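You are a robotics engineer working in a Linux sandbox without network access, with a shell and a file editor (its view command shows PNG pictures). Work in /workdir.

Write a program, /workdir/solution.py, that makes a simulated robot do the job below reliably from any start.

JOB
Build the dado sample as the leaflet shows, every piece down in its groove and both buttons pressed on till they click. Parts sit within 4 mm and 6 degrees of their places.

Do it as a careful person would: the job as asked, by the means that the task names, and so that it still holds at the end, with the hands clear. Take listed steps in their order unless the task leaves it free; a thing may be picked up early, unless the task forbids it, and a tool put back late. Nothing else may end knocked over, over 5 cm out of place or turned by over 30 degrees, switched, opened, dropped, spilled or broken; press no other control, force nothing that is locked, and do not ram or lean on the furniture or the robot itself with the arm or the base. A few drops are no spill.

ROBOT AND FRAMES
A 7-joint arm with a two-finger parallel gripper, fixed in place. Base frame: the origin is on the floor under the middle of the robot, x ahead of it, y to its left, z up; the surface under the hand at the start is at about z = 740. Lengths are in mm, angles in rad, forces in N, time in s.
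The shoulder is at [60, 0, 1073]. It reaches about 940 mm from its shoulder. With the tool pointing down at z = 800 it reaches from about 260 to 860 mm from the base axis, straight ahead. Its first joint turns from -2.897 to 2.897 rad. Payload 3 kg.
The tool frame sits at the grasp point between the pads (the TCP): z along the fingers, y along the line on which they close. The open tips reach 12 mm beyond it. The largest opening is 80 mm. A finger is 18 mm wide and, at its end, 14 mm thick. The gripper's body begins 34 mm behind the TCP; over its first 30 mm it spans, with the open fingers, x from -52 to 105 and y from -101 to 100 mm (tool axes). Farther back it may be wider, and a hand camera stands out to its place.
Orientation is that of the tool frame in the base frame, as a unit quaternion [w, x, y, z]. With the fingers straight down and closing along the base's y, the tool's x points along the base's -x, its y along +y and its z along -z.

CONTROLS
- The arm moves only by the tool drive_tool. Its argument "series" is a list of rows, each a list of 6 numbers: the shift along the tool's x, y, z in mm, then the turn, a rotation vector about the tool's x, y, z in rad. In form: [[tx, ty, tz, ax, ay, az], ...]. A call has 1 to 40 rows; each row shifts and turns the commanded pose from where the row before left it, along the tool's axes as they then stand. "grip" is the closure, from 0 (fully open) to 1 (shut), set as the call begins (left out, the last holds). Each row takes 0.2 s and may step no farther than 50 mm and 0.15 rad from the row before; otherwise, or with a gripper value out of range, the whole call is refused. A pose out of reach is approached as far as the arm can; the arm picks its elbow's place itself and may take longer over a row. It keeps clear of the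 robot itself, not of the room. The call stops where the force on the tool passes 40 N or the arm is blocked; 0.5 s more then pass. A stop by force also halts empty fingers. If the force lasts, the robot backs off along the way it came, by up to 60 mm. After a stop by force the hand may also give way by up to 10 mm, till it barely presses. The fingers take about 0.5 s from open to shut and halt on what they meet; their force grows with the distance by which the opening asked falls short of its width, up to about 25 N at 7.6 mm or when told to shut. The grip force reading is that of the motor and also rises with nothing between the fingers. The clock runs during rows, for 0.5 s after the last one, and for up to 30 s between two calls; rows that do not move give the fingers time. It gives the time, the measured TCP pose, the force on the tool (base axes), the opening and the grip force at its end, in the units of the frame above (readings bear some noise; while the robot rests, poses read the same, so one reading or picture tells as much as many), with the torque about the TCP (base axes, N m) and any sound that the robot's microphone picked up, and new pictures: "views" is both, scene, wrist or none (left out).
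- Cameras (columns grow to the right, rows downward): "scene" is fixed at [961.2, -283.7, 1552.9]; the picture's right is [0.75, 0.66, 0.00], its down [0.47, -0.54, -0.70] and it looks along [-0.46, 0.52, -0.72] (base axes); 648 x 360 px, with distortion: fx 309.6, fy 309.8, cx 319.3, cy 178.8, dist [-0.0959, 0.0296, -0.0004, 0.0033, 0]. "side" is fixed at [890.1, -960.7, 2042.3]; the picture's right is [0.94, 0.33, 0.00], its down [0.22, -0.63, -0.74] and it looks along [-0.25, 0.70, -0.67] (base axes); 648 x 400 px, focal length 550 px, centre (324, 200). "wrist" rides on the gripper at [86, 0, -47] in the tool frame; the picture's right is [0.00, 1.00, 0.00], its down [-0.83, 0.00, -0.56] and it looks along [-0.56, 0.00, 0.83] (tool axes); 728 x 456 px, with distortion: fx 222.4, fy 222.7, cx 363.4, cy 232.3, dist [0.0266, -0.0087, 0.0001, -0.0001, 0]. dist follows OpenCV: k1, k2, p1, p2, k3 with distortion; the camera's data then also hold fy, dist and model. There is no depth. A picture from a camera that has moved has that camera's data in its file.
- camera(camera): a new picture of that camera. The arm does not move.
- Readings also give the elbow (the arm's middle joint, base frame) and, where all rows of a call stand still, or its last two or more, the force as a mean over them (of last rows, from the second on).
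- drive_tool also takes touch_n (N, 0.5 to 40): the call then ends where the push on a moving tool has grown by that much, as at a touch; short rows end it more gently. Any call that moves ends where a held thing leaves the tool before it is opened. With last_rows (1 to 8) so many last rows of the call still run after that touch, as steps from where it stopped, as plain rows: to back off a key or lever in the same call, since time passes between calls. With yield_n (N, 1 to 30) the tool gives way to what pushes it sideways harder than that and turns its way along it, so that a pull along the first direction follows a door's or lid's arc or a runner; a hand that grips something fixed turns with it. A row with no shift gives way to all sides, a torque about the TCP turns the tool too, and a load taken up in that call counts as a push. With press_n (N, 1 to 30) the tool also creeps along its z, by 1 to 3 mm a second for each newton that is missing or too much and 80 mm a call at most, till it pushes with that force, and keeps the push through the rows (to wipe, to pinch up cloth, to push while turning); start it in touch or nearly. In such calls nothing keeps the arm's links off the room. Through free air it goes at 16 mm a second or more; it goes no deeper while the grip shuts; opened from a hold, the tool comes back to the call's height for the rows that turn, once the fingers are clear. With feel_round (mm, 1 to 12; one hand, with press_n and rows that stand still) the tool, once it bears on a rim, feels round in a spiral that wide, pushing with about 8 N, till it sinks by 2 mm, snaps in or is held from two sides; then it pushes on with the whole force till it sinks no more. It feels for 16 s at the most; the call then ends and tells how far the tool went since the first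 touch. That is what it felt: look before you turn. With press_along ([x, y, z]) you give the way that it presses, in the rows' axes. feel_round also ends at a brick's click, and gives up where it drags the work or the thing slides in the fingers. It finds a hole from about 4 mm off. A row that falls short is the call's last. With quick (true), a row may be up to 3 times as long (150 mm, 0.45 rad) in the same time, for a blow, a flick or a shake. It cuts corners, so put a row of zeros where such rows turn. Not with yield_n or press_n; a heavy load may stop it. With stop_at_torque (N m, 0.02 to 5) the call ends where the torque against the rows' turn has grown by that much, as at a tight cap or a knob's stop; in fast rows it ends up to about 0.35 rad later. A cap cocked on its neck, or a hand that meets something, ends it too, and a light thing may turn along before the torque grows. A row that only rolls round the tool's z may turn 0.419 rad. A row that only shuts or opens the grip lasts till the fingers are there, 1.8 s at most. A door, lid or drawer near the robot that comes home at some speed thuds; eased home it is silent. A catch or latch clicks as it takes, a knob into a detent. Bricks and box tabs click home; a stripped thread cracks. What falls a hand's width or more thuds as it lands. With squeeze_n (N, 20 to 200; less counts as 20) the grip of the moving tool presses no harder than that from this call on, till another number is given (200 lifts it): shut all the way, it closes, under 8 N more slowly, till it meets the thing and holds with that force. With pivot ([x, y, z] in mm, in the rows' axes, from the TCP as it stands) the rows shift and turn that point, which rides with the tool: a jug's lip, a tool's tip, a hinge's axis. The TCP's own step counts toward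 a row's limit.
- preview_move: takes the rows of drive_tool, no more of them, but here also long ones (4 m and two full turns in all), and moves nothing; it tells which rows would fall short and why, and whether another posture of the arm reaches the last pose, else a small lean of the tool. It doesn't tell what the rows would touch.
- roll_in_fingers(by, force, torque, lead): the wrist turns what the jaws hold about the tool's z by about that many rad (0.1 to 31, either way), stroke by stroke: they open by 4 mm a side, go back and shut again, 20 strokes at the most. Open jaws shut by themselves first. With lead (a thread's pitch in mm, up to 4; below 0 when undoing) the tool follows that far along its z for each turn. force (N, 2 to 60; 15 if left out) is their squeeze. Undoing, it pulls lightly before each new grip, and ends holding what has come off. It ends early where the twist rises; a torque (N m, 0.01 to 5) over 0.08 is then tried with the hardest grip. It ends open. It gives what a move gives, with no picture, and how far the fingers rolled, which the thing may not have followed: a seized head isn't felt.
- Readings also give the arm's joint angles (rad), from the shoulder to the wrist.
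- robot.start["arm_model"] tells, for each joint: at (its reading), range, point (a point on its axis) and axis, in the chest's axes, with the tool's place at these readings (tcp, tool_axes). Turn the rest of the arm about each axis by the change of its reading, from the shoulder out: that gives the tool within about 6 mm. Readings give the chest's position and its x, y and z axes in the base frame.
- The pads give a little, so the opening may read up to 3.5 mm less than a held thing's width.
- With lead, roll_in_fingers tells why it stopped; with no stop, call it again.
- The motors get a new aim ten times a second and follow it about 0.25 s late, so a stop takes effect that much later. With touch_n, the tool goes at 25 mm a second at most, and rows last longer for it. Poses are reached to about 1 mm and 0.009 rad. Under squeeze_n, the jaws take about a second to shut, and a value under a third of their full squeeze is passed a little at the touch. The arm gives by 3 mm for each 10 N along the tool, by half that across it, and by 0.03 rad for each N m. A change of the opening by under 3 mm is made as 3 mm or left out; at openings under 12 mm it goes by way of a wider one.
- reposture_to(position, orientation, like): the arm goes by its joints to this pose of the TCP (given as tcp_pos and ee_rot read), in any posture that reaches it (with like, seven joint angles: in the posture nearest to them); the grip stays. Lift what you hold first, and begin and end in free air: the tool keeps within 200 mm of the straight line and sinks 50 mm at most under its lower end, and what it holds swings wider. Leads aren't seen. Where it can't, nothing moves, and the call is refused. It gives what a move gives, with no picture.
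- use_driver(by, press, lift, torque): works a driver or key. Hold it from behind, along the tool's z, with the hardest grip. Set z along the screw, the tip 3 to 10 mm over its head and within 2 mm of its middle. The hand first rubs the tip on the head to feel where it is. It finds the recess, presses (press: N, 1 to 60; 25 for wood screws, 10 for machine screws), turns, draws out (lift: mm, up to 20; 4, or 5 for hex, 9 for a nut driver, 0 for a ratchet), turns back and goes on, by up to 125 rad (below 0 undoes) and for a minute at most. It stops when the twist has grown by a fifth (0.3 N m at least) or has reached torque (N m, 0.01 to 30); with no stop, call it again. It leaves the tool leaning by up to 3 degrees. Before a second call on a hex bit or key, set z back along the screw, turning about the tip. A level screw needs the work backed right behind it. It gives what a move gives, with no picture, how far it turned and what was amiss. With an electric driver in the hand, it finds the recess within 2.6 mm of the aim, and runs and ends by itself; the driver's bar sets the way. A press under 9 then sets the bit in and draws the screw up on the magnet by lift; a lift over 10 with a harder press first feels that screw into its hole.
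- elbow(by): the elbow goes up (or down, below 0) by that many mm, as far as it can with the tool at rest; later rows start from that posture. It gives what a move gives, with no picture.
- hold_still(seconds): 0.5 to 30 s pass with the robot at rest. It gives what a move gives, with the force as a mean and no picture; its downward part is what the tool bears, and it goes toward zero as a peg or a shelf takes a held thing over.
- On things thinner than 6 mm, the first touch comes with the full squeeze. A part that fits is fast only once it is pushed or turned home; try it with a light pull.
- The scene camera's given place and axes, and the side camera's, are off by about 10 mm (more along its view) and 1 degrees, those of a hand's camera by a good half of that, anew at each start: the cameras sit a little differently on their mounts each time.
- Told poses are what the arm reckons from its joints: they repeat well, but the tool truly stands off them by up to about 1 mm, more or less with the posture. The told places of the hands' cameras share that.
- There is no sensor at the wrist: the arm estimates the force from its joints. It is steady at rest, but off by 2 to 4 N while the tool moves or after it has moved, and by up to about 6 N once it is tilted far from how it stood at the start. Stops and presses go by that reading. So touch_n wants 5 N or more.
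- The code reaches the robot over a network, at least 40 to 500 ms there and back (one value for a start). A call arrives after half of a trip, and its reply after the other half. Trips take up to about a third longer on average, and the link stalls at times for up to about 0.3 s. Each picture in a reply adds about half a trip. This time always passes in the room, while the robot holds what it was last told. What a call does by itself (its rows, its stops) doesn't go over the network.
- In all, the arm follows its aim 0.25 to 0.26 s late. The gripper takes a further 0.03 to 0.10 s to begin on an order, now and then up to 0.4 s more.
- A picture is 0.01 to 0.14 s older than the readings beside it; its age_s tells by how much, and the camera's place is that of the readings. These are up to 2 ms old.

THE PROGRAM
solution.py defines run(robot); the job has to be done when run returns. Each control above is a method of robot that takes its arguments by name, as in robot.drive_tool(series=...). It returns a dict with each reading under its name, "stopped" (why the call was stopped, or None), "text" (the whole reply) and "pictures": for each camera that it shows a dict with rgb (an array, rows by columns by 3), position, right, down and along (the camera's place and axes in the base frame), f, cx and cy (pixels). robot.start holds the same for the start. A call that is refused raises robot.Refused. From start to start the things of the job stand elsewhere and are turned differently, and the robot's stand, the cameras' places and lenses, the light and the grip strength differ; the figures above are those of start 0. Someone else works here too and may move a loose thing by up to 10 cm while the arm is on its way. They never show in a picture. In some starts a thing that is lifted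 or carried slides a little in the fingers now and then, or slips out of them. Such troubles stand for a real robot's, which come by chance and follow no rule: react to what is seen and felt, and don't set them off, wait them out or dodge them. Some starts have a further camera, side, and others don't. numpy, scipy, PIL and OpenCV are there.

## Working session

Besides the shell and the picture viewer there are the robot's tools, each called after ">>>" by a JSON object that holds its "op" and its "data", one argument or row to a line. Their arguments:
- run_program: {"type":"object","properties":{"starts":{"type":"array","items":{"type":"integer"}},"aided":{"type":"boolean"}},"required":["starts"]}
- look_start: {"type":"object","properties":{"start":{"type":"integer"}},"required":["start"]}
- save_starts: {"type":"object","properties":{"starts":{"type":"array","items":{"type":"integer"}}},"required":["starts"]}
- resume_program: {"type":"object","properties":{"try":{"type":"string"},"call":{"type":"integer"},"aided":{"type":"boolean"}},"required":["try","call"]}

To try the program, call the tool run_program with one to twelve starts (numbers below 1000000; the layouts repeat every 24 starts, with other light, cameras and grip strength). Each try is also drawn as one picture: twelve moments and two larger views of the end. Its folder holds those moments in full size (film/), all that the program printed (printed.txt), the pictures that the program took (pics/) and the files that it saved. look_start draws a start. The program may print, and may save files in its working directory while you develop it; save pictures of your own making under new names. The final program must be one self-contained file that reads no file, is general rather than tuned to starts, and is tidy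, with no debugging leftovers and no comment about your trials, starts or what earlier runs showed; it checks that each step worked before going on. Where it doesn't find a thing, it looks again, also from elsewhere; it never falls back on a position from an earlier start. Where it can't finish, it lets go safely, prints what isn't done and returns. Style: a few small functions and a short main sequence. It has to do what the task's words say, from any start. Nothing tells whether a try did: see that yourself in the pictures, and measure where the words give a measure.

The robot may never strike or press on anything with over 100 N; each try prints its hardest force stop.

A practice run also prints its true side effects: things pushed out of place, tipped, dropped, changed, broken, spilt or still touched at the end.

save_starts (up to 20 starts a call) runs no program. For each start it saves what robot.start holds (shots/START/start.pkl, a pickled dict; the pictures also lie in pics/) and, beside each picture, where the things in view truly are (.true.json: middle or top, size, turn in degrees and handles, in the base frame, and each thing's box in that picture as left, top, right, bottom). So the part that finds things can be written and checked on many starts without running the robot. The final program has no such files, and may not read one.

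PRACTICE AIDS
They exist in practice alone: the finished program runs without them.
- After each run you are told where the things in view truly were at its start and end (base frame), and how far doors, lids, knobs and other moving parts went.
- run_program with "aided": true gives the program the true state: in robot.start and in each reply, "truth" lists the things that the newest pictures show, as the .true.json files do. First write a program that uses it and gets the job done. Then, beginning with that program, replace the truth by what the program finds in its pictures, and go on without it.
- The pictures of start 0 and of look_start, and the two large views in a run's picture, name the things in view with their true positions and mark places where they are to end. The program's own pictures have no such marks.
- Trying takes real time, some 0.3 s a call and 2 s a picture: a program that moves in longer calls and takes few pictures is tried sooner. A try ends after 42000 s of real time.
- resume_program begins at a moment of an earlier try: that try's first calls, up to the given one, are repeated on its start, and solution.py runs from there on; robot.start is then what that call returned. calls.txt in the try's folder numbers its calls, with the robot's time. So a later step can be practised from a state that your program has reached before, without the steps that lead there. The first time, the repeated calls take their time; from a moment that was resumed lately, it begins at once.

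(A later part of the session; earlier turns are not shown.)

```bash
cd /workdir && cat src/j_work.py
```

```text
# ---------------------------------------------------------------- looking round

SURVEY = [(0, -90, 6, 90), (-360, -80, 18, 90), (-340, -20, 7, 0), (-100, -80, 16, -90), (130, -20, 32, 90),
          (340, -20, 7, 180), (360, -80, 18, 90)]  # x and y of what is looked at, the camera's lean and its bearing
OTHER_VIEWS = sorted(itertools.product((0, 15, -15, 30), (0, 30, -30, 60, -60, 100, -100, 140, -140, 180), (0, 50, 100, 180)),
                     key=lambda change: np.abs(change) @ (2, 1, 0.7))
STORE = {SKIRTING: -92, SHOE: -136, TOP_RAIL: -184, CHAIR_RAIL: -238.5}
UNSEEN = Boxes.of([(*TABLE_SPAN[:4], 0, 260)])


class Trouble(Exception):
    """Something didn't go as planned."""


def demand(condition, complaint):
    if not condition:
        raise Trouble(complaint)


def bearing_of(way):
    return np.degrees(np.arctan2(way[1], way[0]))


class Scout:
    """Takes the hand's camera round and keeps the bench's account of things true."""

    def __init__(self, robot):
        self.arm, self.held, self.gripped, self.grasp = Arm(robot), None, None, None
        pictures = [Picture(data, self.arm.pose, 80) for data in robot.start["pictures"].values()]
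        self.bench = Bench(spot_board(pictures)[0], pictures)

    def hazards(self):
        """All that stands about, with room round each loose part in case it has been moved."""
        loose = [apply(part.pose, part.kind.shape.corners) for part in self.bench.loose(self.held)]
        margins = Boxes.of([np.c_[corners.min(0) - (90, 90, 0), corners.max(0) + (90, 90, 0)] for corners in loose])
        return Boxes.join([self.bench.boxes(self.held), margins, ROBOT_FOOT])

    def aim(self, target, lean, bearing, distance, obstacles, hiders=NOTHING):
        """Points the camera at a target from about that side, or from as near to that as the arm can get."""
        arm = self.arm
        for tip, turn, further in OTHER_VIEWS:
            tool = arm.looking(target, lean + tip, bearing + turn, distance + further)
            hand = hand_boxes(80).at(tool)
            if hand.gap(obstacles) < 25 or hiders.hides(apply(tool, arm.camera[:3, 3]), target[None])[0]:
                continue
            if arm.joints.strain(arm.joints.posture(tool)) < 0.7 and arm.travel(tool, obstacles):
                return True
        return False

    def survey(self, turn=0):
        """Pictures of the whole table from well above it."""
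        kit = self.bench.kit
        obstacles = Boxes.join([UNSEEN.at(kit), ROBOT_FOOT])
        self.arm.grip(80)
        pictures = [self.arm.picture() for x, y, lean, bearing in SURVEY
                    if self.aim(apply(kit, (x, y, 0)), lean, bearing + turn + bearing_of(kit[:3, 0]), 430, obstacles)]
        demand(len(pictures) > 2, "the arm can't get round the table")
        return pictures

    def find_kit(self):
        """Finds the board, and from its edges how the camera really sits. Gives the pictures that this took."""
        for turn in (0, 25, -25):
            pictures = self.survey(turn)
            rough = spot_board(pictures)[0]
            mount, kit, merit = max((calibrate(pictures, rough @ frame(y * Y)) for y in (-15, 0, 15)), key=lambda fit: fit[2])
            self.bench = Bench(kit, pictures)
            LOG(self, 'kit', None, None, len(pictures), '%.2f' % merit, delta(np.eye(4), mount), delta(rough, kit))
            if merit > 0.2:
                self.arm.mount = mount
                for picture in pictures:
                    picture.pose = picture.pose @ mount
                return pictures
        raise Trouble("the board isn't to be seen")

    def take_stock(self):
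        """Finds the leaflet and the parts. Those that don't show well are looked for again when they are needed."""
        pictures, bench = self.find_kit(), self.bench
        bench = self.bench
        bench.parts = [Part(BEADBOARD, bench.kit @ frame((x, y, 0))) for x in (-RACK_X, RACK_X) for y in RACK_YS]
        for kind in (LEAFLET, SKIRTING, CHAIR_RAIL, TOP_RAIL, SHOE, POST, POST, PLINTH, PLINTH, BUTTON, BUTTON):
            part = Part(kind, bench.kit @ frame(STORE[kind] * Y) if kind in STORE else None)
            sure, pose = search(bench, part, pictures, bench.spots(kind), 5)
            part.pose = pose if sure > LIKELY or kind is LEAFLET else None
            part.pictures = pictures
            bench.parts.append(part)
            LOG(self, 'stock', None, part, '%.1f' % sure, where(self, kind, pose))
        LOG(self, 'survey', pictures, None)

    def look(self, near_base=False):
        """A picture whose place has been set right by the kit's edges in it, and the tool's place with it."""
        picture, bench = self.arm.picture(), self.bench
        if self.held:
            self.held.pose = picture.tool @ self.grasp
        self.arm.drift = bench.register(picture, near_base)
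        picture.move(self.arm.drift)
        if self.held:
            self.held.pose = picture.tool @ self.grasp
        return picture

    def locate(self, part):
        """Finds the part from close by and from three sides, looking further afield if it has gone."""
        bench, distance = self.bench, 150 + 0.35 * part.kind.shape.size.max()
        self.arm.grip(80)
        for turn in (0, 25, -25, 40):
            if part.pose is None:
                sure, part.pose = search(bench, part, self.survey(turn), bench.spots(part.kind), 5)
                LOG(self, 'sought', None, part, '%.1f' % sure, where(self, part.kind, part.pose))
            was, spots = part.middle, bench.spots(part.kind)
            part.pictures = [self.look() for side in (-70, 0, 70)
                             if self.aim(was, 25, bearing_of(was) + side + turn, distance, self.hazards(), bench.boxes(part))]
            demand(part.pictures, f"there is no way to look at the {part.kind.name}")
            sure, part.pose = search(bench, part, part.pictures, spots[np.linalg.norm(spots - was, axis=1) < 170], 3)
            LOG(self, 'locate', part.pictures, part, '%.1f' % sure, where(self, part.kind, part.pose), 'moved %.1f' % np.linalg.norm(part.middle - was))
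            if sure < LIKELY:
                part.pose = None
            elif np.linalg.norm(part.middle - was) < 40:
                part.checked = True
                return
        raise Trouble(f"a {part.kind.name} isn't to be found")

    def look_at_held(self, near_base):
        """Finds how the part sits between the pads."""
        picture, part = self.look(near_base), self.held
        part.pose = picture.tool @ self.gripped
        merit, part.pose, has_slid = in_hand(self.bench, part, picture)
        self.grasp = inv(picture.tool) @ part.pose
        LOG(self, 'held', picture, part, '%.2f' % merit, delta(np.eye(4), self.grasp @ inv(self.gripped)), 'SLID' * int(has_slid), 'base %.2f' % self.bench.merit, delta(self.bench.kit, self.bench.base))
        if has_slid:
            self.gripped = self.grasp
        demand(merit > 0.12, f"the {part.kind.name} doesn't show in the fingers")


# ---------------------------------------------------------------- the work

PECKS = [(0, 0, 0)] + [(x * r, y * r, 0) for r in (0.5, 1.0, 1.6) for x, y in ((0, 1), (0, -1), (1.4, 0), (-1.4, 0))]


def squared(grasp, planned):
    """The part's pose in the hand once the pads have centred it and laid it flat."""
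    off = grasp @ inv(planned)
    return frame(off[:3, 3] * (1, 0, 1), rotvec(off) * Y) @ planned


class Builder(Scout):
    """Moves the parts."""

    def go(self, tool):
        load = self.held.kind.shape.bulk.at(self.grasp) if self.held else NOTHING
        demand(self.arm.travel(tool, self.hazards(), load), self.arm.reply["stopped"] or "there is no way for the arm")

    def lower(self, by, force=6):
        """Goes straight down, till something is touched at the latest."""
        steps = between(self.arm.pose, shifted(self.arm.pose, -by * Z), 1.5)
        self.arm.drive(steps[:4] + steps[4:-7:3] + steps[4:][-7:], touch_n=force)
        self.check_hold()

    def check_hold(self):
        demand(not self.held or self.arm.opening > self.held.kind.shape.size.min() - 4, "a part has left the fingers")

    def clearance(self, part, tool):
        """How far the tool has to be raised for the fingers to be well above the part."""
        return max(45, part.boxes.corners()[:, 2].max() + 20 - finger_boxes(40).at(tool).corners()[:, 2].min())

    def hover(self, part, move):
        """Goes over the part and looks again. False if it isn't as the move takes it to be."""
        planned, tool = part.pose, part.pose @ move.like @ move.hold.tool
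        self.go(shifted(tool, self.clearance(part, tool) * Z))
        picture = self.look()
        merit, pose = fitted(self.bench, part, planned, [*part.pictures, picture], (6, 4, 3, 2, 1.5))
        near = shown(part.kind.shape, pose, [picture], self.bench.boxes(part))
        LOG(self, 'hover', picture, part, '%.2f %.2f' % (merit, near), delta(planned, pose))
        if near < 0.25 and not part.checked:
            self.locate(part)
            return False
        part.pose, part.pictures = pose, [*part.pictures, picture]
        return part.kind.same(pose, planned, 5)

    def pick(self, part, move):
        arm, hold = self.arm, move.hold
        part.pose = part.pose @ move.like
        tool = part.pose @ hold.tool
        arm.grip(room_for(tool, hold.width, self.bench.boxes(part))[0])
        arm.settle(shifted(tool, (self.clearance(part, tool) - 12) * Z), within=0.6)
        arm.drive([*between(arm.pose, tool), tool], touch_n=6)
        LOG(self, 'down', None, part, delta(tool, arm.pose), arm.reply['stopped'], '%.1f' % arm.opening)
        demand(apart(arm.pose, tool)[0] < 2.5, f"the fingers don't get round the {part.kind.name}")
        arm.grip(0)
        LOG(self, 'grip', None, part, delta(tool, arm.pose), '%.1f' % arm.opening, arm.reply['gripper_force'])
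        demand(abs(arm.opening - hold.width + 1) < 3.5, f"the fingers have missed the {part.kind.name}")
        part.pictures = []
        self.held, self.gripped = part, squared(inv(arm.pose) @ part.pose, inv(hold.tool))
        self.grasp = self.gripped
        demand(arm.rise(30), f"the {part.kind.name} doesn't come up")

    def underside(self, place):
        """The corners, in the tool's frame, that the held part stands on at that place."""
        corners = self.held.kind.shape.corners
        heights = apply(place, corners)[:, 2]
        return apply(self.grasp, corners[heights < heights.min() + 1])

    def heights(self, place):
        """How far these corners are above that place."""
        corners = self.underside(place)
        return (apply(self.arm.pose, corners) - apply(place @ inv(self.grasp), corners))[:, 2]

    def come_over(self, place, height, within):
        self.arm.settle(shifted(place, height * Z) @ inv(self.grasp), self.underside(place), within)

    def carry(self, place, height, near_base):
        self.go(shifted(place, height * Z) @ inv(self.grasp))
        self.check_hold()
        self.look_at_held(near_base)
        hand = hand_boxes(self.arm.opening).at(place @ inv(self.grasp))
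        demand(hand.gap(self.bench.boxes(self.held)) > -2.5, f"the {self.held.kind.name} has slid too far")

    def put_down(self, place):
        self.carry(place, 25, False)
        self.come_over(place, 10, 0.6)
        self.lower(self.heights(place).min() + 6)
        LOG(self, 'floor', None, self.held, delta(place, self.arm.pose @ self.grasp), bool(self.arm.reply['stopped']))
        demand(self.heights(place).min() < 9, f"the {self.held.kind.name} doesn't get down to its rest")
        self.let_go()

    def enter(self, seat, mouth, stop, pecks):
        """Takes the held part through a mouth down to a stop (heights above its seat) by small tries. Gives the one that went."""
        arm, part, base = self.arm, self.held, self.bench
        for peck in pecks:
            height = self.heights(base.base @ seat).min()
            if height < mouth + 6:
                arm.drive([shifted(arm.pose, (mouth + 9 - height) * Z)])
                self.look_at_held(True)
            place = base.base @ seat
            self.lower(self.heights(place).min() - mouth - 4)
            self.come_over(place @ frame(peck), mouth + 2.5, 0.25)
            before = delta(place, arm.pose @ self.grasp)  # DEV
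            self.lower(mouth + 2.5 - (stop or -4))
            touched = arm.reply['stopped']  # DEV
            if part.kind.shape.size[0] > 100:
                self.look_at_held(True)
            LOG(self, 'peck', None, part, mouth, peck, before, '->', delta(place, arm.pose @ self.grasp), '%.1f' % self.heights(place).max(), bool(touched))
            if self.heights(place).max() < min(stop + 3.5, mouth - 2):
                return peck
        raise Trouble(f"the {part.kind.name} doesn't go in")

    def insert(self, place, mouths):
        """Carries the held part over its place on the base, takes it down through the mouths above that, and lets go."""
        seat, pecks = inv(self.bench.base) @ place, PECKS
        self.carry(place, mouths[0] + 22, True)
        for mouth, stop in zip(mouths, [mouth + 5 for mouth in mouths[1:]] + [0]):
            went = self.enter(seat, mouth, stop, pecks)
            pecks = sorted(PECKS, key=lambda peck: peck != went)
        self.let_go()

    def let_go(self):
        arm, part = self.arm, self.held
        part.pose, part.checked, self.held = arm.pose @ self.grasp, False, None
        arm.grip(room_for(arm.pose, arm.opening + 0.5, self.bench.boxes(part))[0])
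        arm.rise(self.clearance(part, arm.pose))

    def bring(self, part, goals, mouths=(), keep_clear=NOTHING, pinned=()):
        """Brings a part to one of the goals, by way of rests if need be, and moves aside what is in the way."""
        bench = self.bench
        if part.pose is None or part.kind.shape.size.max() < 100 and not part.checked:
            self.locate(part)
        for _ in range(12):
            planner = Planner(self.arm.joints, bench, part, bench.loose(part, *pinned))
            move = planner.first_move(goals, rests_for(bench, part, keep_clear))
            demand(move, f"there is no way to take the {part.kind.name}")
            LOG(self, 'plan', None, part, plan_words(self, part, move))
            if move.blockers:
                other, room = move.blockers[0], Boxes.join([keep_clear, move.room.grown(15)])
                rests = [rest for rest in rests_for(bench, other, room) if rest[0][2, :3] @ other.pose[2, :3] > 0.8]
                self.bring(other, rests, (), room, (*pinned, part))
            elif self.hover(part, move):
                self.pick(part, move)
                if move.last and mouths:
                    self.insert(move.place, mouths)
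                else:
                    self.put_down(move.place)
                if move.last:
                    return
        raise Trouble(f"the {part.kind.name} doesn't get to its place")

    def recover(self):
        """Gets the hand free after some trouble, with what it holds put down safely."""
        arm, part = self.arm, self.held
        if part and arm.opening > 5:
            arm.rise(30)
            planner = Planner(arm.joints, self.bench, part, [])
            rest = planner.rest_for(Hold(inv(self.grasp), arm.opening, 0), rests_for(self.bench, part, NOTHING))
            try:
                demand(rest is not None, "there is no rest")
                self.put_down(rest)
            except Trouble:
                arm.drive(between(arm.pose, shifted(arm.pose, -400 * Z)), touch_n=6)
                self.let_go()
        else:
            if part:
                part.pose = None
            self.held = None
            arm.grip(max(arm.opening, 20))
            arm.rise(60)

    def press(self, button, home):
        """Presses a button on with the shut fingers. False if it doesn't click."""
        arm = self.arm
        top = home @ frame((0, 0, BUTTON.shape.size[2] + 12)) @ turned(X, 180)
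        tool = min((top @ turned(Z, angle) for angle in range(0, 360, 30)), key=lambda T: arm.joints.strain(arm.joints.posture(T)))
        arm.grip(0)
        self.go(shifted(tool, 25 * Z))
        arm.settle(shifted(tool, 12 * Z), within=0.6)
        for force in (6, 15, 25, 38):
            arm.drive(between(arm.pose, shifted(tool, -14 * Z), 1.0), touch_n=force)
            LOG(self, 'press', None, button, force, delta(tool, arm.pose), arm.reply['ft_force'], arm.reply['text'].replace(chr(10), ' ; ') if force == 38 or 'lick' in arm.reply['text'] else '')
            arm.rise(3)
        arm.rise(45)

    def sits(self, part, home):
        """Whether a picture shows the part in its place."""
        picture, hiders = self.look(True), self.bench.boxes(part)
        pose = align([part.body], [picture], hiders, frame(part.middle), [0.7] * 3 + [0.01] * 3, (5, 4, 3, 2, 1.5)) @ part.pose
        merit = shown(part.kind.shape, pose, [picture], hiders)
        LOG(self, 'after', picture, part, '%.2f' % merit, delta(home, pose))
        return merit > 0.2 and part.kind.same(pose, home, 3, 4)

    def fit(self, kind, foot, mouths):
        """One step of the leaflet. False if it can't be done."""
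        for attempt in range(5):
            home = self.bench.base @ frame(foot)
            part = min((p for p in self.bench.parts if p.kind is kind and not p.seated),
                       key=lambda p: 1e4 if p.pose is None else np.linalg.norm(p.middle - home[:3, 3]))
            try:
                if attempt:
                    self.locate(part)
                self.bring(part, [(home @ like, 0) for like in kind.alike], mouths)
                home = self.bench.base @ frame(foot)
                if kind is BUTTON:
                    self.press(part, home)
                    part.pose = home
                demand(self.sits(part, home), f"the {kind.name} doesn't sit in its place")
                part.pose, part.seated = self.bench.base @ frame(foot), True
                return True
            except Trouble as trouble:
                print("Trying again:", trouble)
                self.recover()
        return False
```

```bash
cd /workdir && cat src/a_geom.py src/b_shapes.py src/b2_kit.py src/b3_parts.py src/c_arm.py
```

```text
import functools
import itertools
from collections import namedtuple

import cv2
import numpy as np
from scipy import ndimage
from scipy.spatial import ConvexHull, cKDTree
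from scipy.spatial.transform import Rotation

X, Y, Z = np.eye(3)


# ---------------------------------------------------------------- geometry

def unit(v):
    return v / np.linalg.norm(v, axis=-1, keepdims=True)


def frame(pos=(0, 0, 0), rot=None):
    """A 4x4 pose from a position and a rotation (matrix or rotation vector)."""
    T = np.eye(4)
    T[:3, 3] = pos
    if rot is not None:
        rot = np.asarray(rot, float)
        T[:3, :3] = rot if rot.ndim == 2 else cv2.Rodrigues(rot)[0]
    return T


def turned(axis, degrees):
    return frame(rot=np.radians(degrees) * np.asarray(axis, float))


def shifted(T, by):
    return frame(by) @ T


def inv(T):
    return frame(-T[:3, :3].T @ T[:3, 3], T[:3, :3].T)


def apply(T, points):
    return np.asarray(points, float) @ T[:3, :3].T + T[:3, 3]


def rotvec(R):
    return Rotation.from_matrix(R[:3, :3]).as_rotvec()


def apart(A, B):
    """Distance (mm) and angle (degrees) between two poses."""
    return np.linalg.norm(A[:3, 3] - B[:3, 3]), np.degrees(np.linalg.norm(rotvec(inv(A) @ B)))


def between(A, B, mm=4.0, degrees=0.7):
    """Poses along the straight way from A (left out) to B."""
    dist, angle = apart(A, B)
    n = int(max(1, np.ceil(dist / mm), np.ceil(angle / degrees)))
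    turn = rotvec(inv(A) @ B)
    return [frame(A[:3, 3] + (B[:3, 3] - A[:3, 3]) * k, (A @ frame(rot=turn * k))[:3, :3])
            for k in np.arange(1, n + 1) / n]


class Boxes:
    """A set of oriented boxes: middles c, axes R and half sizes h."""

    def __init__(self, c, R, h):
        self.c, self.R, self.h = c, R, h

    @staticmethod
    def of(spans):
        """From rows of (x0, x1, y0, y1, z0, z1)."""
        s = np.array(spans, float).reshape(-1, 3, 2)
        return Boxes(s.mean(2), np.tile(np.eye(3), (len(s), 1, 1)), np.ptp(s, axis=2) / 2)

    @staticmethod
    def join(sets):
        sets = [Boxes.of([])] + list(sets)
        return Boxes(*(np.concatenate([getattr(s, k) for s in sets]) for k in "cRh"))

    def at(self, T):
        return Boxes(apply(T, self.c), T[:3, :3] @ self.R, self.h)

    def take(self, which):
        return Boxes(self.c[which], self.R[which], self.h[which])

    def grown(self, by):
        return Boxes(self.c, self.R, self.h + by)

    def corners(self):
        signs = np.array(list(itertools.product((-1, 1), repeat=3)))
        return (self.c[:, None] + np.einsum("bij,bkj->bki", self.R, signs * self.h[:, None])).reshape(-1, 3)

    def local(self, points):
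        return np.einsum("bji,nbj->nbi", self.R, points[:, None] - self.c)

    def depth(self, points):
        """How far each point lies outside the boxes (below 0: inside)."""
        return (np.abs(self.local(points)) - self.h).max(2).min(1, initial=1e3)

    def hides(self, eye, points, slack=0.6):
        """Which points have a box between them and the eye."""
        way, to_box = points - eye, self.c - eye
        reach = np.linalg.norm(way, axis=1)
        n, b = np.nonzero((to_box ** 2).sum(1) - (way @ to_box.T / reach[:, None]) ** 2 < (self.h ** 2).sum(1))
        start, way = self.local(eye[None])[0][b], np.einsum("nji,nj->ni", self.R[b], way[n]) + 1e-9
        low, high = (-self.h[b] - start) / way, (self.h[b] - start) / way
        inside = np.minimum(np.maximum(low, high).min(1), 1) - np.maximum(np.minimum(low, high).max(1), 0)
        return np.bincount(n[inside * reach[n] > slack], minlength=len(points)) > 0

    def gap(self, other, far=30.0):
        """The least distance to other boxes by separating axes (below 0: overlap), far at most."""
        spread = [np.einsum("bij,bj->bi", np.abs(s.R), s.h) for s in (self, other)]
        i, j = np.nonzero((np.abs(self.c[:, None] - other.c) - spread[0][:, None] - spread[1] < far).all(2))
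        if not len(i):
            return far
        A, B = self.R[i].transpose(0, 2, 1), other.R[j].transpose(0, 2, 1)
        axes = np.concatenate([A, B, np.cross(A[:, :, None], B[:, None]).reshape(-1, 9, 3)], 1)
        size = np.linalg.norm(axes, axis=2)
        span = np.abs(axes @ (self.c[i] - other.c[j])[:, :, None])
        span -= np.abs(axes @ self.R[i]) @ self.h[i][:, :, None] + np.abs(axes @ other.R[j]) @ other.h[j][:, :, None]
        return min(far, np.where(size > 1e-3, span[:, :, 0] / np.maximum(size, 1e-3), -1e9).max(1).min())


NOTHING = Boxes.of([])


# ---------------------------------------------------------------- shapes

def carve(spans, cuts):
    """Boxes that are left of the spans when the cuts are taken out."""
    spans = [np.array(s, float).reshape(3, 2) for s in spans]
    for cut in np.array(cuts, float).reshape(-1, 3, 2):
        left = []
        for s in spans:
            if (np.minimum(s[:, 1], cut[:, 1]) <= np.maximum(s[:, 0], cut[:, 0])).any():
                left.append(s)
                continue
            for axis, end in itertools.product((2, 1, 0), (0, 1)):
                if s[axis, 0] < cut[axis, end] < s[axis, 1]:
                    left.append(s.copy())
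                    left[-1][axis, 1 - end] = s[axis, end] = cut[axis, end]
        spans = left
    return spans


def along_edge(a, b, pitch):
    n = int(np.clip(np.linalg.norm(b - a) / pitch, 1, 36))
    return a + (b - a) * ((np.arange(n) + 0.5) / n)[:, None]


def prism(profile, half):
    """Corners of a (y, z) profile drawn out along x."""
    return [(x, y, z) for x in (-half, half) for y, z in profile]


def lathe(profile, sides=20):
    """Corners of a (radius, z) profile turned about z."""
    return [(r * np.cos(a), r * np.sin(a), z) for r, z in profile for a in np.arange(sides) * 2 * np.pi / sides]


class Shape:
    """A thing made of boxes less cuts, of convex hulls, and of round holes (x, y, z, radius, facing) drawn on it.

    It keeps points on its edges, each with the edge's way and the normals of the two faces that meet there.
    """

    def __init__(self, spans=(), cuts=(), hulls=(), holes=(), pitch=3.0, bulk=None):
        self.solid = Boxes.of(carve(spans, cuts))
        self.bulk = Boxes.join([self.solid, Boxes.of(bulk or [np.c_[np.min(h, 0), np.max(h, 0)] for h in hulls])])
        rows = [*self._box_edges([*spans, *cuts], pitch), *self._hull_edges(hulls, pitch), *self._rims(holes)]
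        self.points, self.ways, self.face_a, self.face_b = np.array(rows).transpose(1, 0, 2)
        self.crease = (self.face_a * self.face_b).sum(1) < 0.77
        self.corners = np.concatenate([self.solid.corners(), *hulls])
        self.corners = self.corners[ConvexHull(self.corners).vertices]
        self.low, self.high = self.corners.min(0), self.corners.max(0)
        self.middle, self.size = (self.low + self.high) / 2, self.high - self.low

    def _box_edges(self, spans, pitch):
        quarters = np.array([(1, 1), (1, -1), (-1, -1), (-1, 1)])
        for s, k in itertools.product(np.array(spans, float).reshape(-1, 3, 2), range(3)):
            i, j = (k + 1) % 3, (k + 2) % 3
            across = np.eye(3)[[i, j]]
            for corner in itertools.product(s[i], s[j]):
                ends = np.array(corner) @ across + np.outer(s[k], np.eye(3)[k])
                for p in along_edge(*ends, pitch):
                    filled = self.solid.depth(p + 0.2 * quarters @ across) < 1e-6
                    if filled.sum() % 2:
                        out = -quarters[filled].sum(0)
                        yield p, np.eye(3)[k], out[0] * across[0], out[1] * across[1]

    def _hull_edges(self, hulls, pitch):
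        for corners in hulls:
            hull = ConvexHull(corners)
            for f, k in itertools.product(range(len(hull.simplices)), range(3)):
                g = hull.neighbors[f, k]
                normals = hull.equations[[f, g], :3]
                if f < g and normals[0] @ normals[1] < 0.9999:
                    a, b = hull.points[np.delete(hull.simplices[f], k)]
                    points = along_edge(a, b, pitch)
                    yield from ((p, unit(b - a), *normals) for p in points[self.solid.depth(points) > 0.1])

    @staticmethod
    def _rims(holes):
        for (x, y, z, r, facing), a in itertools.product(holes, np.arange(16) * np.pi / 8):
            out = np.array([np.cos(a), np.sin(a), 0])
            yield (x, y, z) + r * out, np.cross(Z, out), facing * Z, np.zeros(3)

    def facing(self, eye, index):
        """Those of the indexed edge points that show as an edge to an eye given in the shape's frame."""
        to_eye = unit(eye - self.points[index])
        a, b = (to_eye * self.face_a[index]).sum(1), (to_eye * self.face_b[index]).sum(1)
        return index[np.where(self.crease[index], np.maximum(a, b) > 0.05, a * b < 0)]


# ---------------------------------------------------------------- the kit (mm; x along the base, y to its back, z up from the board)

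def both_ends(span):
    return [span, (-span[1], -span[0], *span[2:])]


TABLE_Z, BOARD_THICK = 740.0, 12.0
RACK_X, RACK_YS = 265.0, (-200, -140, -80, -20)
BOARD_SPAN = (-430, 430, -265, 65, -BOARD_THICK, 0)
TABLE_SPAN = (-610, 610, -322, 505, -BOARD_THICK - 40, -BOARD_THICK)
BOARD = Shape([BOARD_SPAN])
FITTINGS = Shape(
    [BOARD_SPAN, *both_ends((235, 295, -225, 25, 0, 18)), *both_ends((334.5, 386.5, -98, -62, 0, 14)),
     *both_ends((334.5, 386.5, -16, 36, 0, 22))],
    [*[s for y in RACK_YS for s in both_ends((244, 286, y - 6.6, y + 6.6, 0, 18))],
     *both_ends((344.2, 376.6, -88.6, -71.4, 0, 14)), *both_ends((351, 370, -2.6, 22.6, 0, 22))], pitch=4,
    bulk=both_ends((98, 122, -85.4, -79, 0, 13)) + both_ends((98, 122, -105, -98.6, 0, 13)))
BASE = Shape(
    [(-185, 185, -55, 40, 0, 30)],
    [(-146.5, 146.5, -6.6, 6.6, 18, 30), (-136.8, 136.8, -23, -9.8, 20, 30), (-133.8, 133.8, -41, -25.8, 25, 30),
     *both_ends((146.5, 165.5, -12.5, 12.5, 8, 30)), *both_ends((139.9, 172.1, -35.6, -18.4, 20, 30))], pitch=3)


class Kind:
    """A sort of part. Its origin is the middle of its foot, z is up and its front looks to -y.

    spots: x, y and z values of where the pads may sit. alike: turns that leave it as it was.
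    flips: turns after which it fills about the same room. faces: the ways in which it can rest.
    """

    def __init__(self, name, colour, shape, spots=(), alike=(), lean=None):
        self.name, self.colour, self.shape, self.spots, self.round = name, colour, shape, spots, len(alike) > 1
        self.alike, self.flips = [np.eye(4)] + [self.about_middle(turn) for turn in alike], [np.eye(4)]
        for R in () if lean else Rotation.create_group("O").as_matrix():
            flip = self.about_middle(frame(rot=R))
            if np.abs(np.abs(R) @ shape.size - shape.size).max() < 6.5 and not any(self.same(flip, f) for f in self.flips):
                self.flips.append(flip)
        ups = [turned(X, lean)] if lean else [turned(X, a) for a in (0, 90, 180, 270)] + [turned(Y, 90), turned(Y, 270)]
        self.faces = [up[:3, :3] for up in ups if lean or self.round or self.steady(up[:3, :3])]

    def steady(self, R):
        """Whether the part stays standing when it is put down turned like this."""
        corners = (self.shape.corners - self.shape.middle) @ R.T
        foot = corners[corners[:, 2] < corners[:, 2].min() + 0.1, :2]
        return min(*foot.max(0), *-foot.min(0)) > max(3.5, corners[:, 2].max() / 12)

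    def same(self, A, B, mm=3.0, degrees=10.0):
        """Whether two poses of such a part are as good as one."""
        A, B = (T @ frame(self.shape.middle) for T in (A, B))
        if self.round:
            return apart(A, B)[0] < mm and A[:3, 2] @ B[:3, 2] > np.cos(np.radians(degrees))
        return any(np.less(apart(A @ frame(rot=like[:3, :3]), B), (mm, degrees)).all() for like in self.alike)

    def about_middle(self, turn):
        return frame(self.shape.middle) @ turn @ frame(-self.shape.middle)


SHOE = Kind("shoe moulding", "cream",
            Shape(hulls=[prism([(7, 0), (-7, 0), (-7, 9), (-4.4, 14.4), (1.6, 18.3), (7, 19)], 133)], pitch=1.5),
            ((52, -52), (0,), (15.5, 11)))
SKIRTING = Kind("skirting board", "green",
                Shape(hulls=[prism([(6, 0), (-6, 0), (-6, 38.3), (2, 48), (6, 48)], 136)], pitch=1.5,
                      bulk=[(-136, 136, -6, 6, 0, 41), (-136, 136, -3.8, 6, 41, 44.5), (-136, 136, -1, 6, 44.5, 48)]),
                ((55, -55), (0,), (35, 24)))
POST = Kind("post", "cream",
            Shape([(-18, 18, -15, 15, 22, 150), (-9, 9, -12, 12, 0, 22)], both_ends((9, 18, -6.5, 6.5, 22, 150)),
                  [lathe([(5, 150), (5, 175.5), (3, 178)])], pitch=2),
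            ((0, -10, 10), (0, -7, 7), (144, 120, 95, 65, 35)), [turned(Z, 180)])
PLINTH = Kind("plinth block", "green",
              Shape(hulls=[prism([(6, 0), (-6, 0)], 13.5) + prism([(8, 2), (-8, 2), (-8, 59), (8, 59)], 15.5)
                           + prism([(5, 62), (-5, 62)], 12.3)], pitch=2),
              ((0, -7, 7), (0, -4, 4, -7.5, 7.5), (52, 56, 44, 31)), [turned(Z, 180)])
BEADBOARD = Kind("beadboard", "green",
                 Shape([(-20.2, 15.2, -6, 6, 0, 122), (15.2, 20.2, -1.9, 1.9, 0, 122)],
                       [(-20.2, -14.7, -2.6, 2.6, 0, 122)], pitch=2),
                 ((-2, -7, 4), (0, -4, 4), (112, 100, 80, 61)), [turned(X, 180)])
TOP_RAIL = Kind("top rail", "cream",
                Shape([(-136.5, 136.5, -12, 12, 0, 28), (-145, 145, -5.5, 5.5, 14, 28)], [(-136.5, 136.5, -6.6, 6.6, 0, 10)],
                      pitch=2),
                ((55, -55), (0,), (17, 21)), [turned(Z, 180)])
CHAIR_RAIL = Kind("chair rail", "green",
                  Shape(hulls=[prism([(18, 0), (-17, 0), (-28, 9.3), (-28, 14.3), (-23.7, 18), (18, 18)], 185)],
                        holes=[(x, 0, z, 5.8, up) for x in (-156, 156) for z, up in ((18, 1), (0, -1))]),
                  ((0,), (-5,), (12, 15, 18, 20)))
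BUTTON = Kind("button", "red",
              Shape(hulls=[lathe([(11, 0), (11, 12.6), (10.6, 13.6), (7.4, 16.9), (6.5, 17.3)])], holes=[(0, 0, 0, 5, -1)]),
              ((0,), (0,), (11.5, 14, 6.5)), [turned(Z, angle) for angle in range(30, 360, 30)])
LEAFLET = Kind("leaflet", "paper", Shape([(-210, 210, 0, 297, -2, 0), (-2, 2, -6, 0, -2, 0)], pitch=10), lean=60)


# The leaflet's steps: what, where its foot belongs, and the heights above that at which it enters something.
STEPS = [(SHOE, (0, -33.4, 25), (5,)), (SKIRTING, (0, -16.4, 20), (10,)),
         *[(POST, (x, 0, 8), (22,)) for x in (-156, 156)], *[(PLINTH, (x, -27, 20), (10,)) for x in (-156, 156)],
         (BEADBOARD, (-126, 0, 18), (140, 12)), *[(BEADBOARD, (x, 0, 18), (122, 12)) for x in range(-90, 91, 36)],
         (BEADBOARD, (126, 0, 18), (140, 122, 12)), (TOP_RAIL, (0, 0, 130), (28, 14)), (CHAIR_RAIL, (0, 0, 158), (28,)),
         *[(BUTTON, (x, 0, 176), (10,)) for x in (-156, 156)]]


# ---------------------------------------------------------------- the arm

PALM = Boxes.of([(-21, 21, -102, 102, -46, -34), (-26, 26, -104, 104, -62, -46), (-32, 32, -104, 104, -105, -62),
                 (-52, -30, -18, 18, -84, -41), (70, 108, -18, 18, -80, -38), (20, 90, -8, 8, -108, -58),
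                 (-45, 45, -45, 45, -165, -100), (-33, 33, -100, 0, -145, -100)])
OPEN_TIPS = Shape(hulls=[list(itertools.product((8.98, 9), (49.2 * side, 54.15 * side), (-5.7, 9.3))) for side in (-1, 1)],
                  pitch=2)


def finger_boxes(opening):
    rows = []
    for side in (-1, 1):
        for half, inner, outer, z0, z1 in ((9, 0, 14.5, -6, 12), (10, 1, 21, -13, -6), (10.5, 3, 27, -36, -13)):
            rows.append((-half, half, side * (opening / 2 + inner), side * (opening / 2 + outer), z0, z1))
    return Boxes.of(rows)


def hand_boxes(opening):
    return Boxes.join([PALM, finger_boxes(opening)])


class Kinematics:
    """The arm's joints, from the model that the robot tells."""

    def __init__(self, start):
        model = start["arm_model"]
        chest = frame(start["chest position"], np.array(start["chest axes"]).T)
        self.at = np.array(model["at"])
        self.low, self.high = np.array(model["range"]).T
        self.points = apply(chest, model["point"])
        self.axes = unit(np.array(model["axis"]) @ chest[:3, :3].T)
        self.tool = chest @ frame(model["tcp"], Rotation.from_matrix(np.array(model["tool_axes"]).T).as_matrix())

    def chain(self, q):
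        """The tool's pose and each joint's point and axis."""
        T, points, axes = np.eye(4), [], []
        for p, a, angle in zip(self.points, self.axes, q - self.at):
            points.append(T[:3, :3] @ p + T[:3, 3])
            axes.append(T[:3, :3] @ a)
            step = frame(rot=a * angle)
            step[:3, 3] = p - step[:3, :3] @ p
            T = T @ step
        return T @ self.tool, np.array(points), np.array(axes)

    def margin(self, q):
        return min((q - self.low).min(), (self.high - q).min())

    def solve(self, goal, q, easing=0):
        """Joint angles near q that reach the goal, drawn off their limits for some rounds; None if there are none."""
        q = np.array(q, float)
        for k in range(easing + 20):
            T, points, axes = self.chain(q)
            miss = np.r_[(goal[:3, 3] - T[:3, 3]) / 300, cv2.Rodrigues(goal[:3, :3] @ T[:3, :3].T)[0][:, 0]]
            if np.abs(miss).max() < 2e-3 and k >= easing:
                return q
            J = np.r_[np.cross(axes, T[:3, 3] - points).T / 300, axes.T]
            back = J.T @ np.linalg.inv(J @ J.T + 1e-3 * np.eye(6))
            ease = np.maximum(self.low + 0.35 - q, 0) - np.maximum(q - self.high + 0.35, 0)
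            ease[2] -= 0.2 * q[2]
            step = back @ miss + (ease - back @ J @ ease) * (k < easing)
            q = np.clip(q + step / max(1, np.abs(step).max() / 0.5), self.low, self.high)
        return None

    def posture(self, goal):
        """Joint angles, with the elbow up, for a tool pose; None if it is out of reach."""
        wrist = apply(goal, (0, 0, -207)) - self.points[1]
        q = np.array([np.arctan2(wrist[1], wrist[0]), 0.3, 0, 1.9, 0, 0.8, 0])
        twist = (inv(self.chain(q)[0]) @ goal)[:3, :3]
        roll = np.arctan2(twist[1, 0] - twist[0, 1], twist[0, 0] + twist[1, 1])
        middle = (self.low[6] + self.high[6]) / 2
        q[6] = np.clip((roll - middle + np.pi) % (2 * np.pi) - np.pi + middle, self.low[6], self.high[6])
        return self.solve(goal, q, 10) if np.linalg.norm(wrist) < 830 else None

    def strain(self, q):
        """How awkward a posture is, with the elbow swung out or a joint near its end; infinite if it won't do."""
        return np.inf if q is None or self.margin(q) < 0.08 else abs(q[2]) + 8 * max(0, 0.25 - self.margin(q))

    def links(self, q):
        """Boxes round the wrist and the forearm."""
        T, points, axes = self.chain(q)
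        head, forearm = apply(T, (0, 0, -207)), unit(np.cross(axes[5], axes[4]))
        wrist_axes = np.c_[np.cross(axes[5], axes[6]), axes[5], axes[6]]
        return Boxes(np.array([head, points[5], points[5] - 130 * axes[4]]),
                     np.array([wrist_axes, wrist_axes, np.c_[forearm, axes[4], axes[5]]]),
                     np.array([(48, 65, 58), (52, 95, 55), (58, 170, 105)], float))
```

```bash
cd /workdir && cat src/e_vision.py src/f_find.py src/g_arm.py
```

```text
# ---------------------------------------------------------------- seeing

def camera_pose(data):
    return frame(data["position"], Rotation.from_matrix(np.c_[data["right"], data["down"], data["along"]]).as_matrix())


def sample(image, px):
    """The image's values at these pixels."""
    flat = px.reshape(-1, 2).astype(np.float32)
    padded = np.resize(flat, (len(flat) // 1024 * 1024 + 1024, 2)).reshape(-1, 1024, 2)
    values = cv2.remap(image, padded, None, cv2.INTER_LINEAR, borderMode=cv2.BORDER_REPLICATE)
    return values.reshape(-1, *image.shape[2:])[:len(flat)].reshape(px.shape[:-1] + image.shape[2:])


class Picture:
    """A picture from the hand, the poses of its camera and of the tool, and the boxes of the hand that block its view."""

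    def __init__(self, data, tool, opening):
        self.pose, self.tool = camera_pose(data), tool
        self.blockers = Boxes.join([finger_boxes(opening).grown(1.5), PALM.take([0])]).at(tool)
        self.focal = np.array([data["f"], data.get("fy", data["f"])])
        self.centre = np.array([data["cx"], data["cy"]], float)
        self.dist = np.array(data.get("dist", np.zeros(5)), float)
        self.rgb = np.ascontiguousarray(data["rgb"])
        self.size = np.array(self.rgb.shape[1::-1])
        self.smooth = cv2.GaussianBlur(self.rgb.astype(np.float32), (0, 0), 0.6)

    def move(self, motion):
        self.pose, self.tool, self.blockers = motion @ self.pose, motion @ self.tool, self.blockers.at(motion)

    def project(self, points):
        """Pixels of points in the base frame, and which of them lie in the picture."""
        to_camera = inv(self.pose).astype(points.dtype)
        x, y, z = to_camera[:3, :3] @ points.reshape(-1, 3).T + to_camera[:3, 3:]
        x, y = x / np.maximum(z, 1), y / np.maximum(z, 1)
        r2 = np.minimum(x * x + y * y, 4)
        k1, k2, p1, p2, k3 = self.dist.tolist()
        stretch = 1 + r2 * (k1 + r2 * (k2 + r2 * k3)) + 2 * (p1 * y + p2 * x)
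        (fx, fy), (cx, cy), (width, height) = self.focal.tolist(), self.centre.tolist(), self.size.tolist()
        u, v = (x * stretch + p2 * r2) * fx + cx, (y * stretch + p1 * r2) * fy + cy
        seen = (z > 1) & (r2 < 2.9) & (u > 4) & (v > 4) & (u < width - 5) & (v < height - 5)
        return np.stack([u, v], 1).reshape(*points.shape[:-1], 2), seen.reshape(points.shape[:-1])

    def rays(self, px):
        """The directions, in the base frame, in which these pixels look."""
        flat = cv2.undistortPoints(((px - self.centre) / self.focal).reshape(-1, 1, 2), np.eye(3), self.dist)
        return unit(np.c_[flat[:, 0], np.ones(len(flat))]).reshape(*px.shape[:-1], 3) @ self.pose[:3, :3].T

    def render(self, boxes):
        """For each pixel the distance to the nearest of the boxes, and the number of the face hit: three to a box."""
        rays = self.rays(np.stack(np.meshgrid(*(np.arange(0.5, n, 2) for n in self.size)), -1))
        depth, number = np.full(rays.shape[:2], 1e4), np.full(rays.shape[:2], -1)
        corners, starts = boxes.corners().reshape(-1, 8, 3), boxes.local(self.pose[None, :3, 3])[0]
        ahead = ((corners - self.pose[:3, 3]) @ self.pose[:3, 2]).min(1) > 5
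        for k, px in enumerate(self.project(corners)[0] / 2):
            (x0, y0), (x1, y1) = np.clip([px.min(0) - 4, px.max(0) + 5], 0, 1e4).astype(int)
            window = np.s_[y0:y1, x0:x1] if ahead[k] else np.s_[:, :]
            way = np.moveaxis(rays[window] @ boxes.R[k], 2, 0) + 1e-9
            middle, half = -starts[k][:, None, None] / way, boxes.h[k][:, None, None] / np.abs(way)
            enter = (middle - half).max(0)
            hit = (enter < (middle + half).min(0)) & (enter > 0) & (enter < depth[window])
            depth[window][hit], number[window][hit] = enter[hit], 3 * k + (middle - half).argmax(0)[hit]
        return (image.repeat(2, 0).repeat(2, 1)[:self.size[1], :self.size[0]] for image in (depth, number))

    def edge_near(self, px, normal, reach):
        """The distance along the normal to the likeliest edge, and that edge's strength (0: none)."""
        steps = np.arange(-reach - 1, reach + 1.01, 0.5)
        side = normal[:, ::-1] * (1, -1)
        line = px[:, None] + steps[:, None] * normal[:, None]
        colour = sum(sample(self.smooth, line + k * side[:, None]) for k in (-1, 0, 1)) / 3
        slope = np.linalg.norm(colour[:, 2:] - colour[:, :-2], axis=2)
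        before, peak, after = slope[:, :-2], slope[:, 1:-1], slope[:, 2:]
        strength = peak / (0.05 * colour.mean((1, 2))[:, None] + 3) * ((peak >= before) & (peak > after))
        k = (np.minimum(strength, 3) ** 0.7 * np.exp(-(steps[2:-2] / reach) ** 2)).argmax(1)
        before, peak, after, strength = (a[np.arange(len(k)), k] for a in (before, peak, after, strength))
        shift = 0.25 * (after - before) / np.maximum(2 * peak - before - after, 1e-6)
        return steps[2:-2][k] + np.clip(shift, -0.25, 0.25), strength


class Edges:
    """The edge points of some bodies (shape, pose) that a picture can show, in the base frame."""

    def __init__(self, picture, bodies, hiders=NOTHING, of_hand=False):
        self.picture, eye, rows = picture, picture.pose[:3, 3], []
        for shape, pose in bodies:
            index = np.flatnonzero(picture.project(apply(pose, shape.points))[1])
            index = shape.facing(apply(inv(pose), eye), index)
            rows.append(np.c_[apply(pose, shape.points[index]), shape.ways[index] @ pose[:3, :3].T])
        rows = np.concatenate(rows)
        hiders = Boxes.join([hiders, NOTHING if of_hand else picture.blockers, *(shape.solid.at(pose) for shape, pose in bodies)])
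        rows = rows[~hiders.hides(eye, rows[:, :3])]
        self.points, self.ways = rows[:, :3], rows[:, 3:]

    def measure(self, motion, reach):
        """With the bodies moved: offsets (px) to the picture's edges, their weights, the points and px per mm."""
        points = apply(motion, self.points)
        px = self.picture.project(points)[0]
        slopes = np.stack([self.picture.project(points + 0.1 * e)[0] - px for e in np.eye(3)], 2) / 0.1
        tangent = np.einsum("nij,nj->ni", slopes, self.ways @ motion[:3, :3].T)
        normal = unit(tangent[:, ::-1] * (1, -1) + 1e-9)
        offset, strength = self.picture.edge_near(px, normal, reach)
        weight = np.clip(strength - 0.6, 0, 1.5) / 1.5 / (1 + (offset / (0.3 * reach)) ** 2) ** 2
        return offset, weight, points, np.einsum("ni,nij->nj", normal, slopes)


def rates(pivot, points, push):
    """How the offsets change with a shift along and a turn about the pivot's axes."""
    push = push @ pivot[:3, :3]
    return np.c_[push, np.cross(apply(inv(pivot), points), push)]


def nudge(step):
    return frame(step[:3], step[3:])


def improve(total, spread, J, offset, weight):
    """A least-squares step for unknowns that have moved by total so far and are known to within spread."""
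    stiff = 1 / np.asarray(spread, float) ** 2
    return np.linalg.solve(J.T @ (J * weight[:, None]) + np.diag(stiff), J.T @ (weight * offset) - stiff * total)


def align(bodies, pictures, hiders, pivot, spread, reaches, start=(0,) * 6):
    """The motion that lays the bodies' edges on those in the pictures; spread is what it may be, about the pivot."""
    edges = [Edges(picture, bodies, hiders) for picture in pictures]
    total = np.array(start, float)
    motion = pivot @ nudge(total) @ inv(pivot)
    for reach in reaches:
        offset, weight, points, push = map(np.concatenate, zip(*(e.measure(motion, reach) for e in edges)))
        total += improve(total, spread, rates(motion @ pivot, points, push), offset, weight)
        motion = pivot @ nudge(total) @ inv(pivot)
    return motion


def calibrate(pictures, kit):
    """From pictures with open fingers: the correction of the camera's seat, the kit's pose, and how well it then shows."""
    told, total = [picture.pose for picture in pictures], np.zeros(12)
    spread = (10, 10, 10, 0.02, 0.02, 0.02, 30, 30, 0.5, 0.001, 0.001, 0.05)
    for shapes, reaches, tip_reaches in (([BOARD], (30, 30, 24, 20, 16, 12, 10, 8, 6, 4), ()), ([FITTINGS, BASE], (4, 3, 3, 2), ()),
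                                         ([FITTINGS, BASE], (4, 4, 3, 3, 2, 2, 1.5, 1.5), (16, 12, 8, 6, 4, 3, 2, 2))):
        pose = kit @ nudge(total[6:])
        edges = [Edges(picture, [(shape, pose) for shape in shapes]) for picture in pictures]
        tips = [Edges(picture, [(OPEN_TIPS, picture.tool)], of_hand=True) for picture in pictures]
        for reach, tip_reach in itertools.zip_longest(reaches, tip_reaches):
            now, rows = kit @ nudge(total[6:]), []
            for e in edges:
                offset, weight, points, push = e.measure(now @ inv(pose), reach)
                rows.append((np.c_[-rates(e.picture.pose, points, push), rates(now, points, push)], offset, weight))
            shown = np.concatenate([row[2] for row in rows]).mean()
            for e in tips if tip_reach else ():
                offset, weight, points, push = e.measure(np.eye(4), tip_reach)
                rows.append((np.c_[-rates(e.picture.pose, points, push), np.zeros((len(points), 6))], offset, 4 * weight))
            total += improve(total, spread, *map(np.concatenate, zip(*rows)))
            for picture, T in zip(pictures, told):
                picture.pose = T @ nudge(total[:6])
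    for picture, T in zip(pictures, told):
        picture.pose = T
    return nudge(total[:6]), kit @ nudge(total[6:]), shown


def register(picture, fixed, loose, hiders, slack, reaches):
    """How well all shows, the motion that lays all bodies on the picture's edges, and that of the loose ones on top of it."""
    groups, total = [Edges(picture, bodies, hiders) for bodies in (fixed, loose)], np.zeros(12)
    spread, pivots = [0.5] * 3 + [0.0015] * 3 + [slack, slack, 1e-3, 1e-5, 1e-5, slack / 200], (picture.tool, loose[0][1])
    common = own = np.eye(4)
    for reach in reaches:
        rows = []
        for edges, motion, is_loose in zip(groups, (common, common @ own), (0, 1)):
            offset, weight, points, push = edges.measure(motion, reach)
            rows.append((np.c_[rates(pivots[0], points, push), is_loose * rates(pivots[1], points, push)], offset, weight))
        total += improve(total, spread, *map(np.concatenate, zip(*rows)))
        common, own = (pivot @ nudge(part) @ inv(pivot) for pivot, part in zip(pivots, total.reshape(2, 6)))
    return weight.sum() / (len(weight) + 100), common, own


def support(bodies, pictures, hiders=NOTHING, reach=2.5):
    """For each edge point of the bodies that a picture can show, how well it does show (0 to 1)."""
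    return np.concatenate([Edges(p, bodies, hiders).measure(np.eye(4), reach)[1] for p in pictures])


def spot_board(pictures):
    """The board's rough pose: a warm oblong with blue table all round it, its long side towards the robot."""
    cell = 10.0
    xs = np.arange(-1100, 1400, cell)
    ground = np.stack([*np.meshgrid(xs, xs), np.full((len(xs),) * 2, TABLE_Z + BOARD_THICK)], -1)
    warmth, count = 0.0, 0.5
    for picture in pictures:
        px, seen = picture.project(ground)
        rgb = sample(picture.smooth, px)
        warmth = warmth + seen * np.tanh(12 * (rgb[..., 0] - rgb[..., 2]) / (rgb.sum(-1) + 60))
        count = count + seen
    warmth = (warmth / count).astype(np.float32)
    board = Boxes.of([BOARD_SPAN])
    dx, dy = np.meshgrid(*[np.arange(-52, 53) * cell] * 2)
    best = (-np.inf, None)
    for yaw in np.radians(np.arange(0, 180, 1.5)):
        out = np.maximum(np.abs(dx * np.cos(yaw) + dy * np.sin(yaw)) - board.h[0, 0],
                         np.abs(dy * np.cos(yaw) - dx * np.sin(yaw)) - board.h[0, 1])
        inside, rim, ring = out < 0, (out < 0) & (out > -40), (out > 0) & (out < 40)
        pattern = 0.5 * inside / inside.sum() + 0.5 * rim / rim.sum() - ring / ring.sum()
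        score = cv2.filter2D(warmth, -1, pattern.astype(np.float32), borderType=cv2.BORDER_CONSTANT)
        if score.max() > best[0]:
            best = (score.max(), frame(ground.reshape(-1, 3)[score.argmax()], yaw * Z))
    score, middle = best
    if middle[:2, 1] @ middle[:2, 3] < 0:
        middle = middle @ turned(Z, 180)
    return middle @ frame((0, -board.c[0, 1], 0)), score


def paced(poses, stride):
    """Some of the closely spaced poses, so that a move starts and ends gently, and a pause."""
    n = int(len(poses) / stride) + 1
    t = np.arange(1, n + 1) / n
    return [poses[int(k)] for k in np.ceil((3 - 2 * t) * t * t * len(poses) - 1e-9) - 1] + [poses[-1]]


def stepped(a, b, pitch):
    """Evenly spaced joint angles from a (left out) to b."""
    return np.linspace(a, b, int(np.ceil(np.abs(b - a).max() / pitch)) + 1)[1:]


class Arm:
    """The robot with what has been learnt of it: where its camera sits and how far its readings are off."""

    def __init__(self, robot):
        self.robot, self.reply, self.joints = robot, robot.start, Kinematics(robot.start)
        self.drift, self.mount = np.eye(4), np.eye(4)
        self.camera = inv(self.told) @ camera_pose(robot.start["pictures"]["wrist"])

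    @property
    def told(self):
        w, x, y, z = self.reply["ee_rot"]
        return frame(self.reply["tcp_pos"], Rotation.from_quat([x, y, z, w]).as_matrix())

    @property
    def pose(self):
        return self.drift @ self.told

    @property
    def opening(self):
        return self.reply["gripper_width"]

    def drive(self, aims, **options):
        """Leads the tool through these poses. False if it was stopped or fell short."""
        poses = [self.pose]
        for aim in aims:
            poses += between(poses[-1], aim, 48, 8.3)
        steps = [inv(a) @ b for a, b in zip(poses, poses[1:])]
        for k in range(0, len(steps), 40):
            rows = [[*step[:3, 3].tolist(), *rotvec(step).tolist()] for step in steps[k:k + 40]]
            self.reply = self.robot.drive_tool(series=rows, **options)
            if self.reply["stopped"] or apart(self.pose, poses[k + len(rows)])[0] > 15:
                return False
        return True

    def follow(self, legs, stride=7, **options):
        return self.drive([pose for leg in legs for pose in paced(leg, stride)], **options)

    def rise(self, by):
        return self.follow([between(self.pose, shifted(self.pose, by * Z))])

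    def grip(self, opening):
        self.drive([self.pose], grip=float(np.clip(1 - opening / 80, 0, 1)))

    def settle(self, goal, points=((0, 0, 0),), within=0.25):
        """Brings points that ride with the tool to their places. The joints stick, so each try comes from a little above."""
        for k in range(12):
            misses = apply(goal, points) - apply(self.pose, points)
            miss = misses.mean(0)
            askew = k < 6 and (apart(self.pose, goal)[1] > 0.35 or np.abs(misses - miss)[:, :2].max() > 1.5 * within)
            if np.abs(miss * (1, 1, 0.4)).max() < within and not askew:
                return
            aim = goal if askew else shifted(self.pose, miss)
            self.drive([shifted(aim, 2.5 * Z), aim, aim])

    def picture(self):
        data = self.robot.camera(camera="wrist")["pictures"]["wrist"]
        picture = Picture(data, camera_pose(data) @ inv(self.camera), self.opening)
        picture.pose = picture.pose @ self.mount
        return picture

    def looking(self, target, lean, bearing, distance):
        """The tool's pose that points the camera at a target, leaning from straight down towards a bearing."""
        view = turned(Z, bearing) @ turned(Y, -lean) @ frame(rot=np.c_[Y, X, -Z])
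        return frame(target) @ view @ frame((0, 0, -distance)) @ inv(self.camera)

    def crossing(self, goal, obstacles, load):
        """Postures from over the tool to over the goal, on the lowest way that keeps arm and load well clear."""
        joints, body = self.joints, Boxes.join([hand_boxes(self.opening), load])

        def clear(q):
            return Boxes.join([body.at(joints.chain(q)[0]), joints.links(q)]).gap(obstacles) > 20
        ends, ways = [None, None], []
        for height in np.arange(min(self.pose[2, 3], goal[2, 3]), TABLE_Z + 560, 20):
            higher = [joints.posture(shifted(T, max(0, height - T[2, 3]) * Z)) for T in (self.pose, goal)]
            ends = [new if np.isfinite(joints.strain(new)) else old for old, new in zip(ends, higher)]
            if all(q is not None and clear(q) for q in ends):
                ways += [(height + 1500 * lift, np.array(ends) - lift * np.eye(7)[1], ends) for lift in (0, 0.15, 0.3, 0.5)]
                ways.sort(key=lambda way: way[0])
            while ways and (ways[0][0] <= height or height >= TABLE_Z + 540):
                _, lifted, (first, last) = ways.pop(0)
                knots = [first, *lifted, last]
                if all(clear(q) for a, b in zip(knots, knots[1:]) for q in stepped(a, b, 0.06)):
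                    return [first] + [q for a, b in zip(knots, knots[1:]) for q in stepped(a, b, 0.8)]
        return None

    def travel(self, goal, obstacles, load=NOTHING):
        """Goes up, across by the joints and straight down to the goal. False if it can't, or was stopped."""
        way = self.crossing(goal, obstacles, load)
        if way is None or not self.rise(self.joints.chain(way[0])[0][2, 3] - self.pose[2, 3]):
            return False
        for q in way[1:]:
            T = self.joints.chain(q)[0]
            x, y, z, w = Rotation.from_matrix(T[:3, :3]).as_quat().tolist()
            try:
                self.reply = self.robot.reposture_to(position=T[:3, 3].tolist(), orientation=[w, x, y, z], like=q.tolist())
            except self.robot.Refused as refusal:
                print("REFUSED", refusal, q, self.reply["joint angles"])  # DEV
                return False
            if self.reply["stopped"]:
                return False
        return self.follow([between(self.pose, goal)])
```

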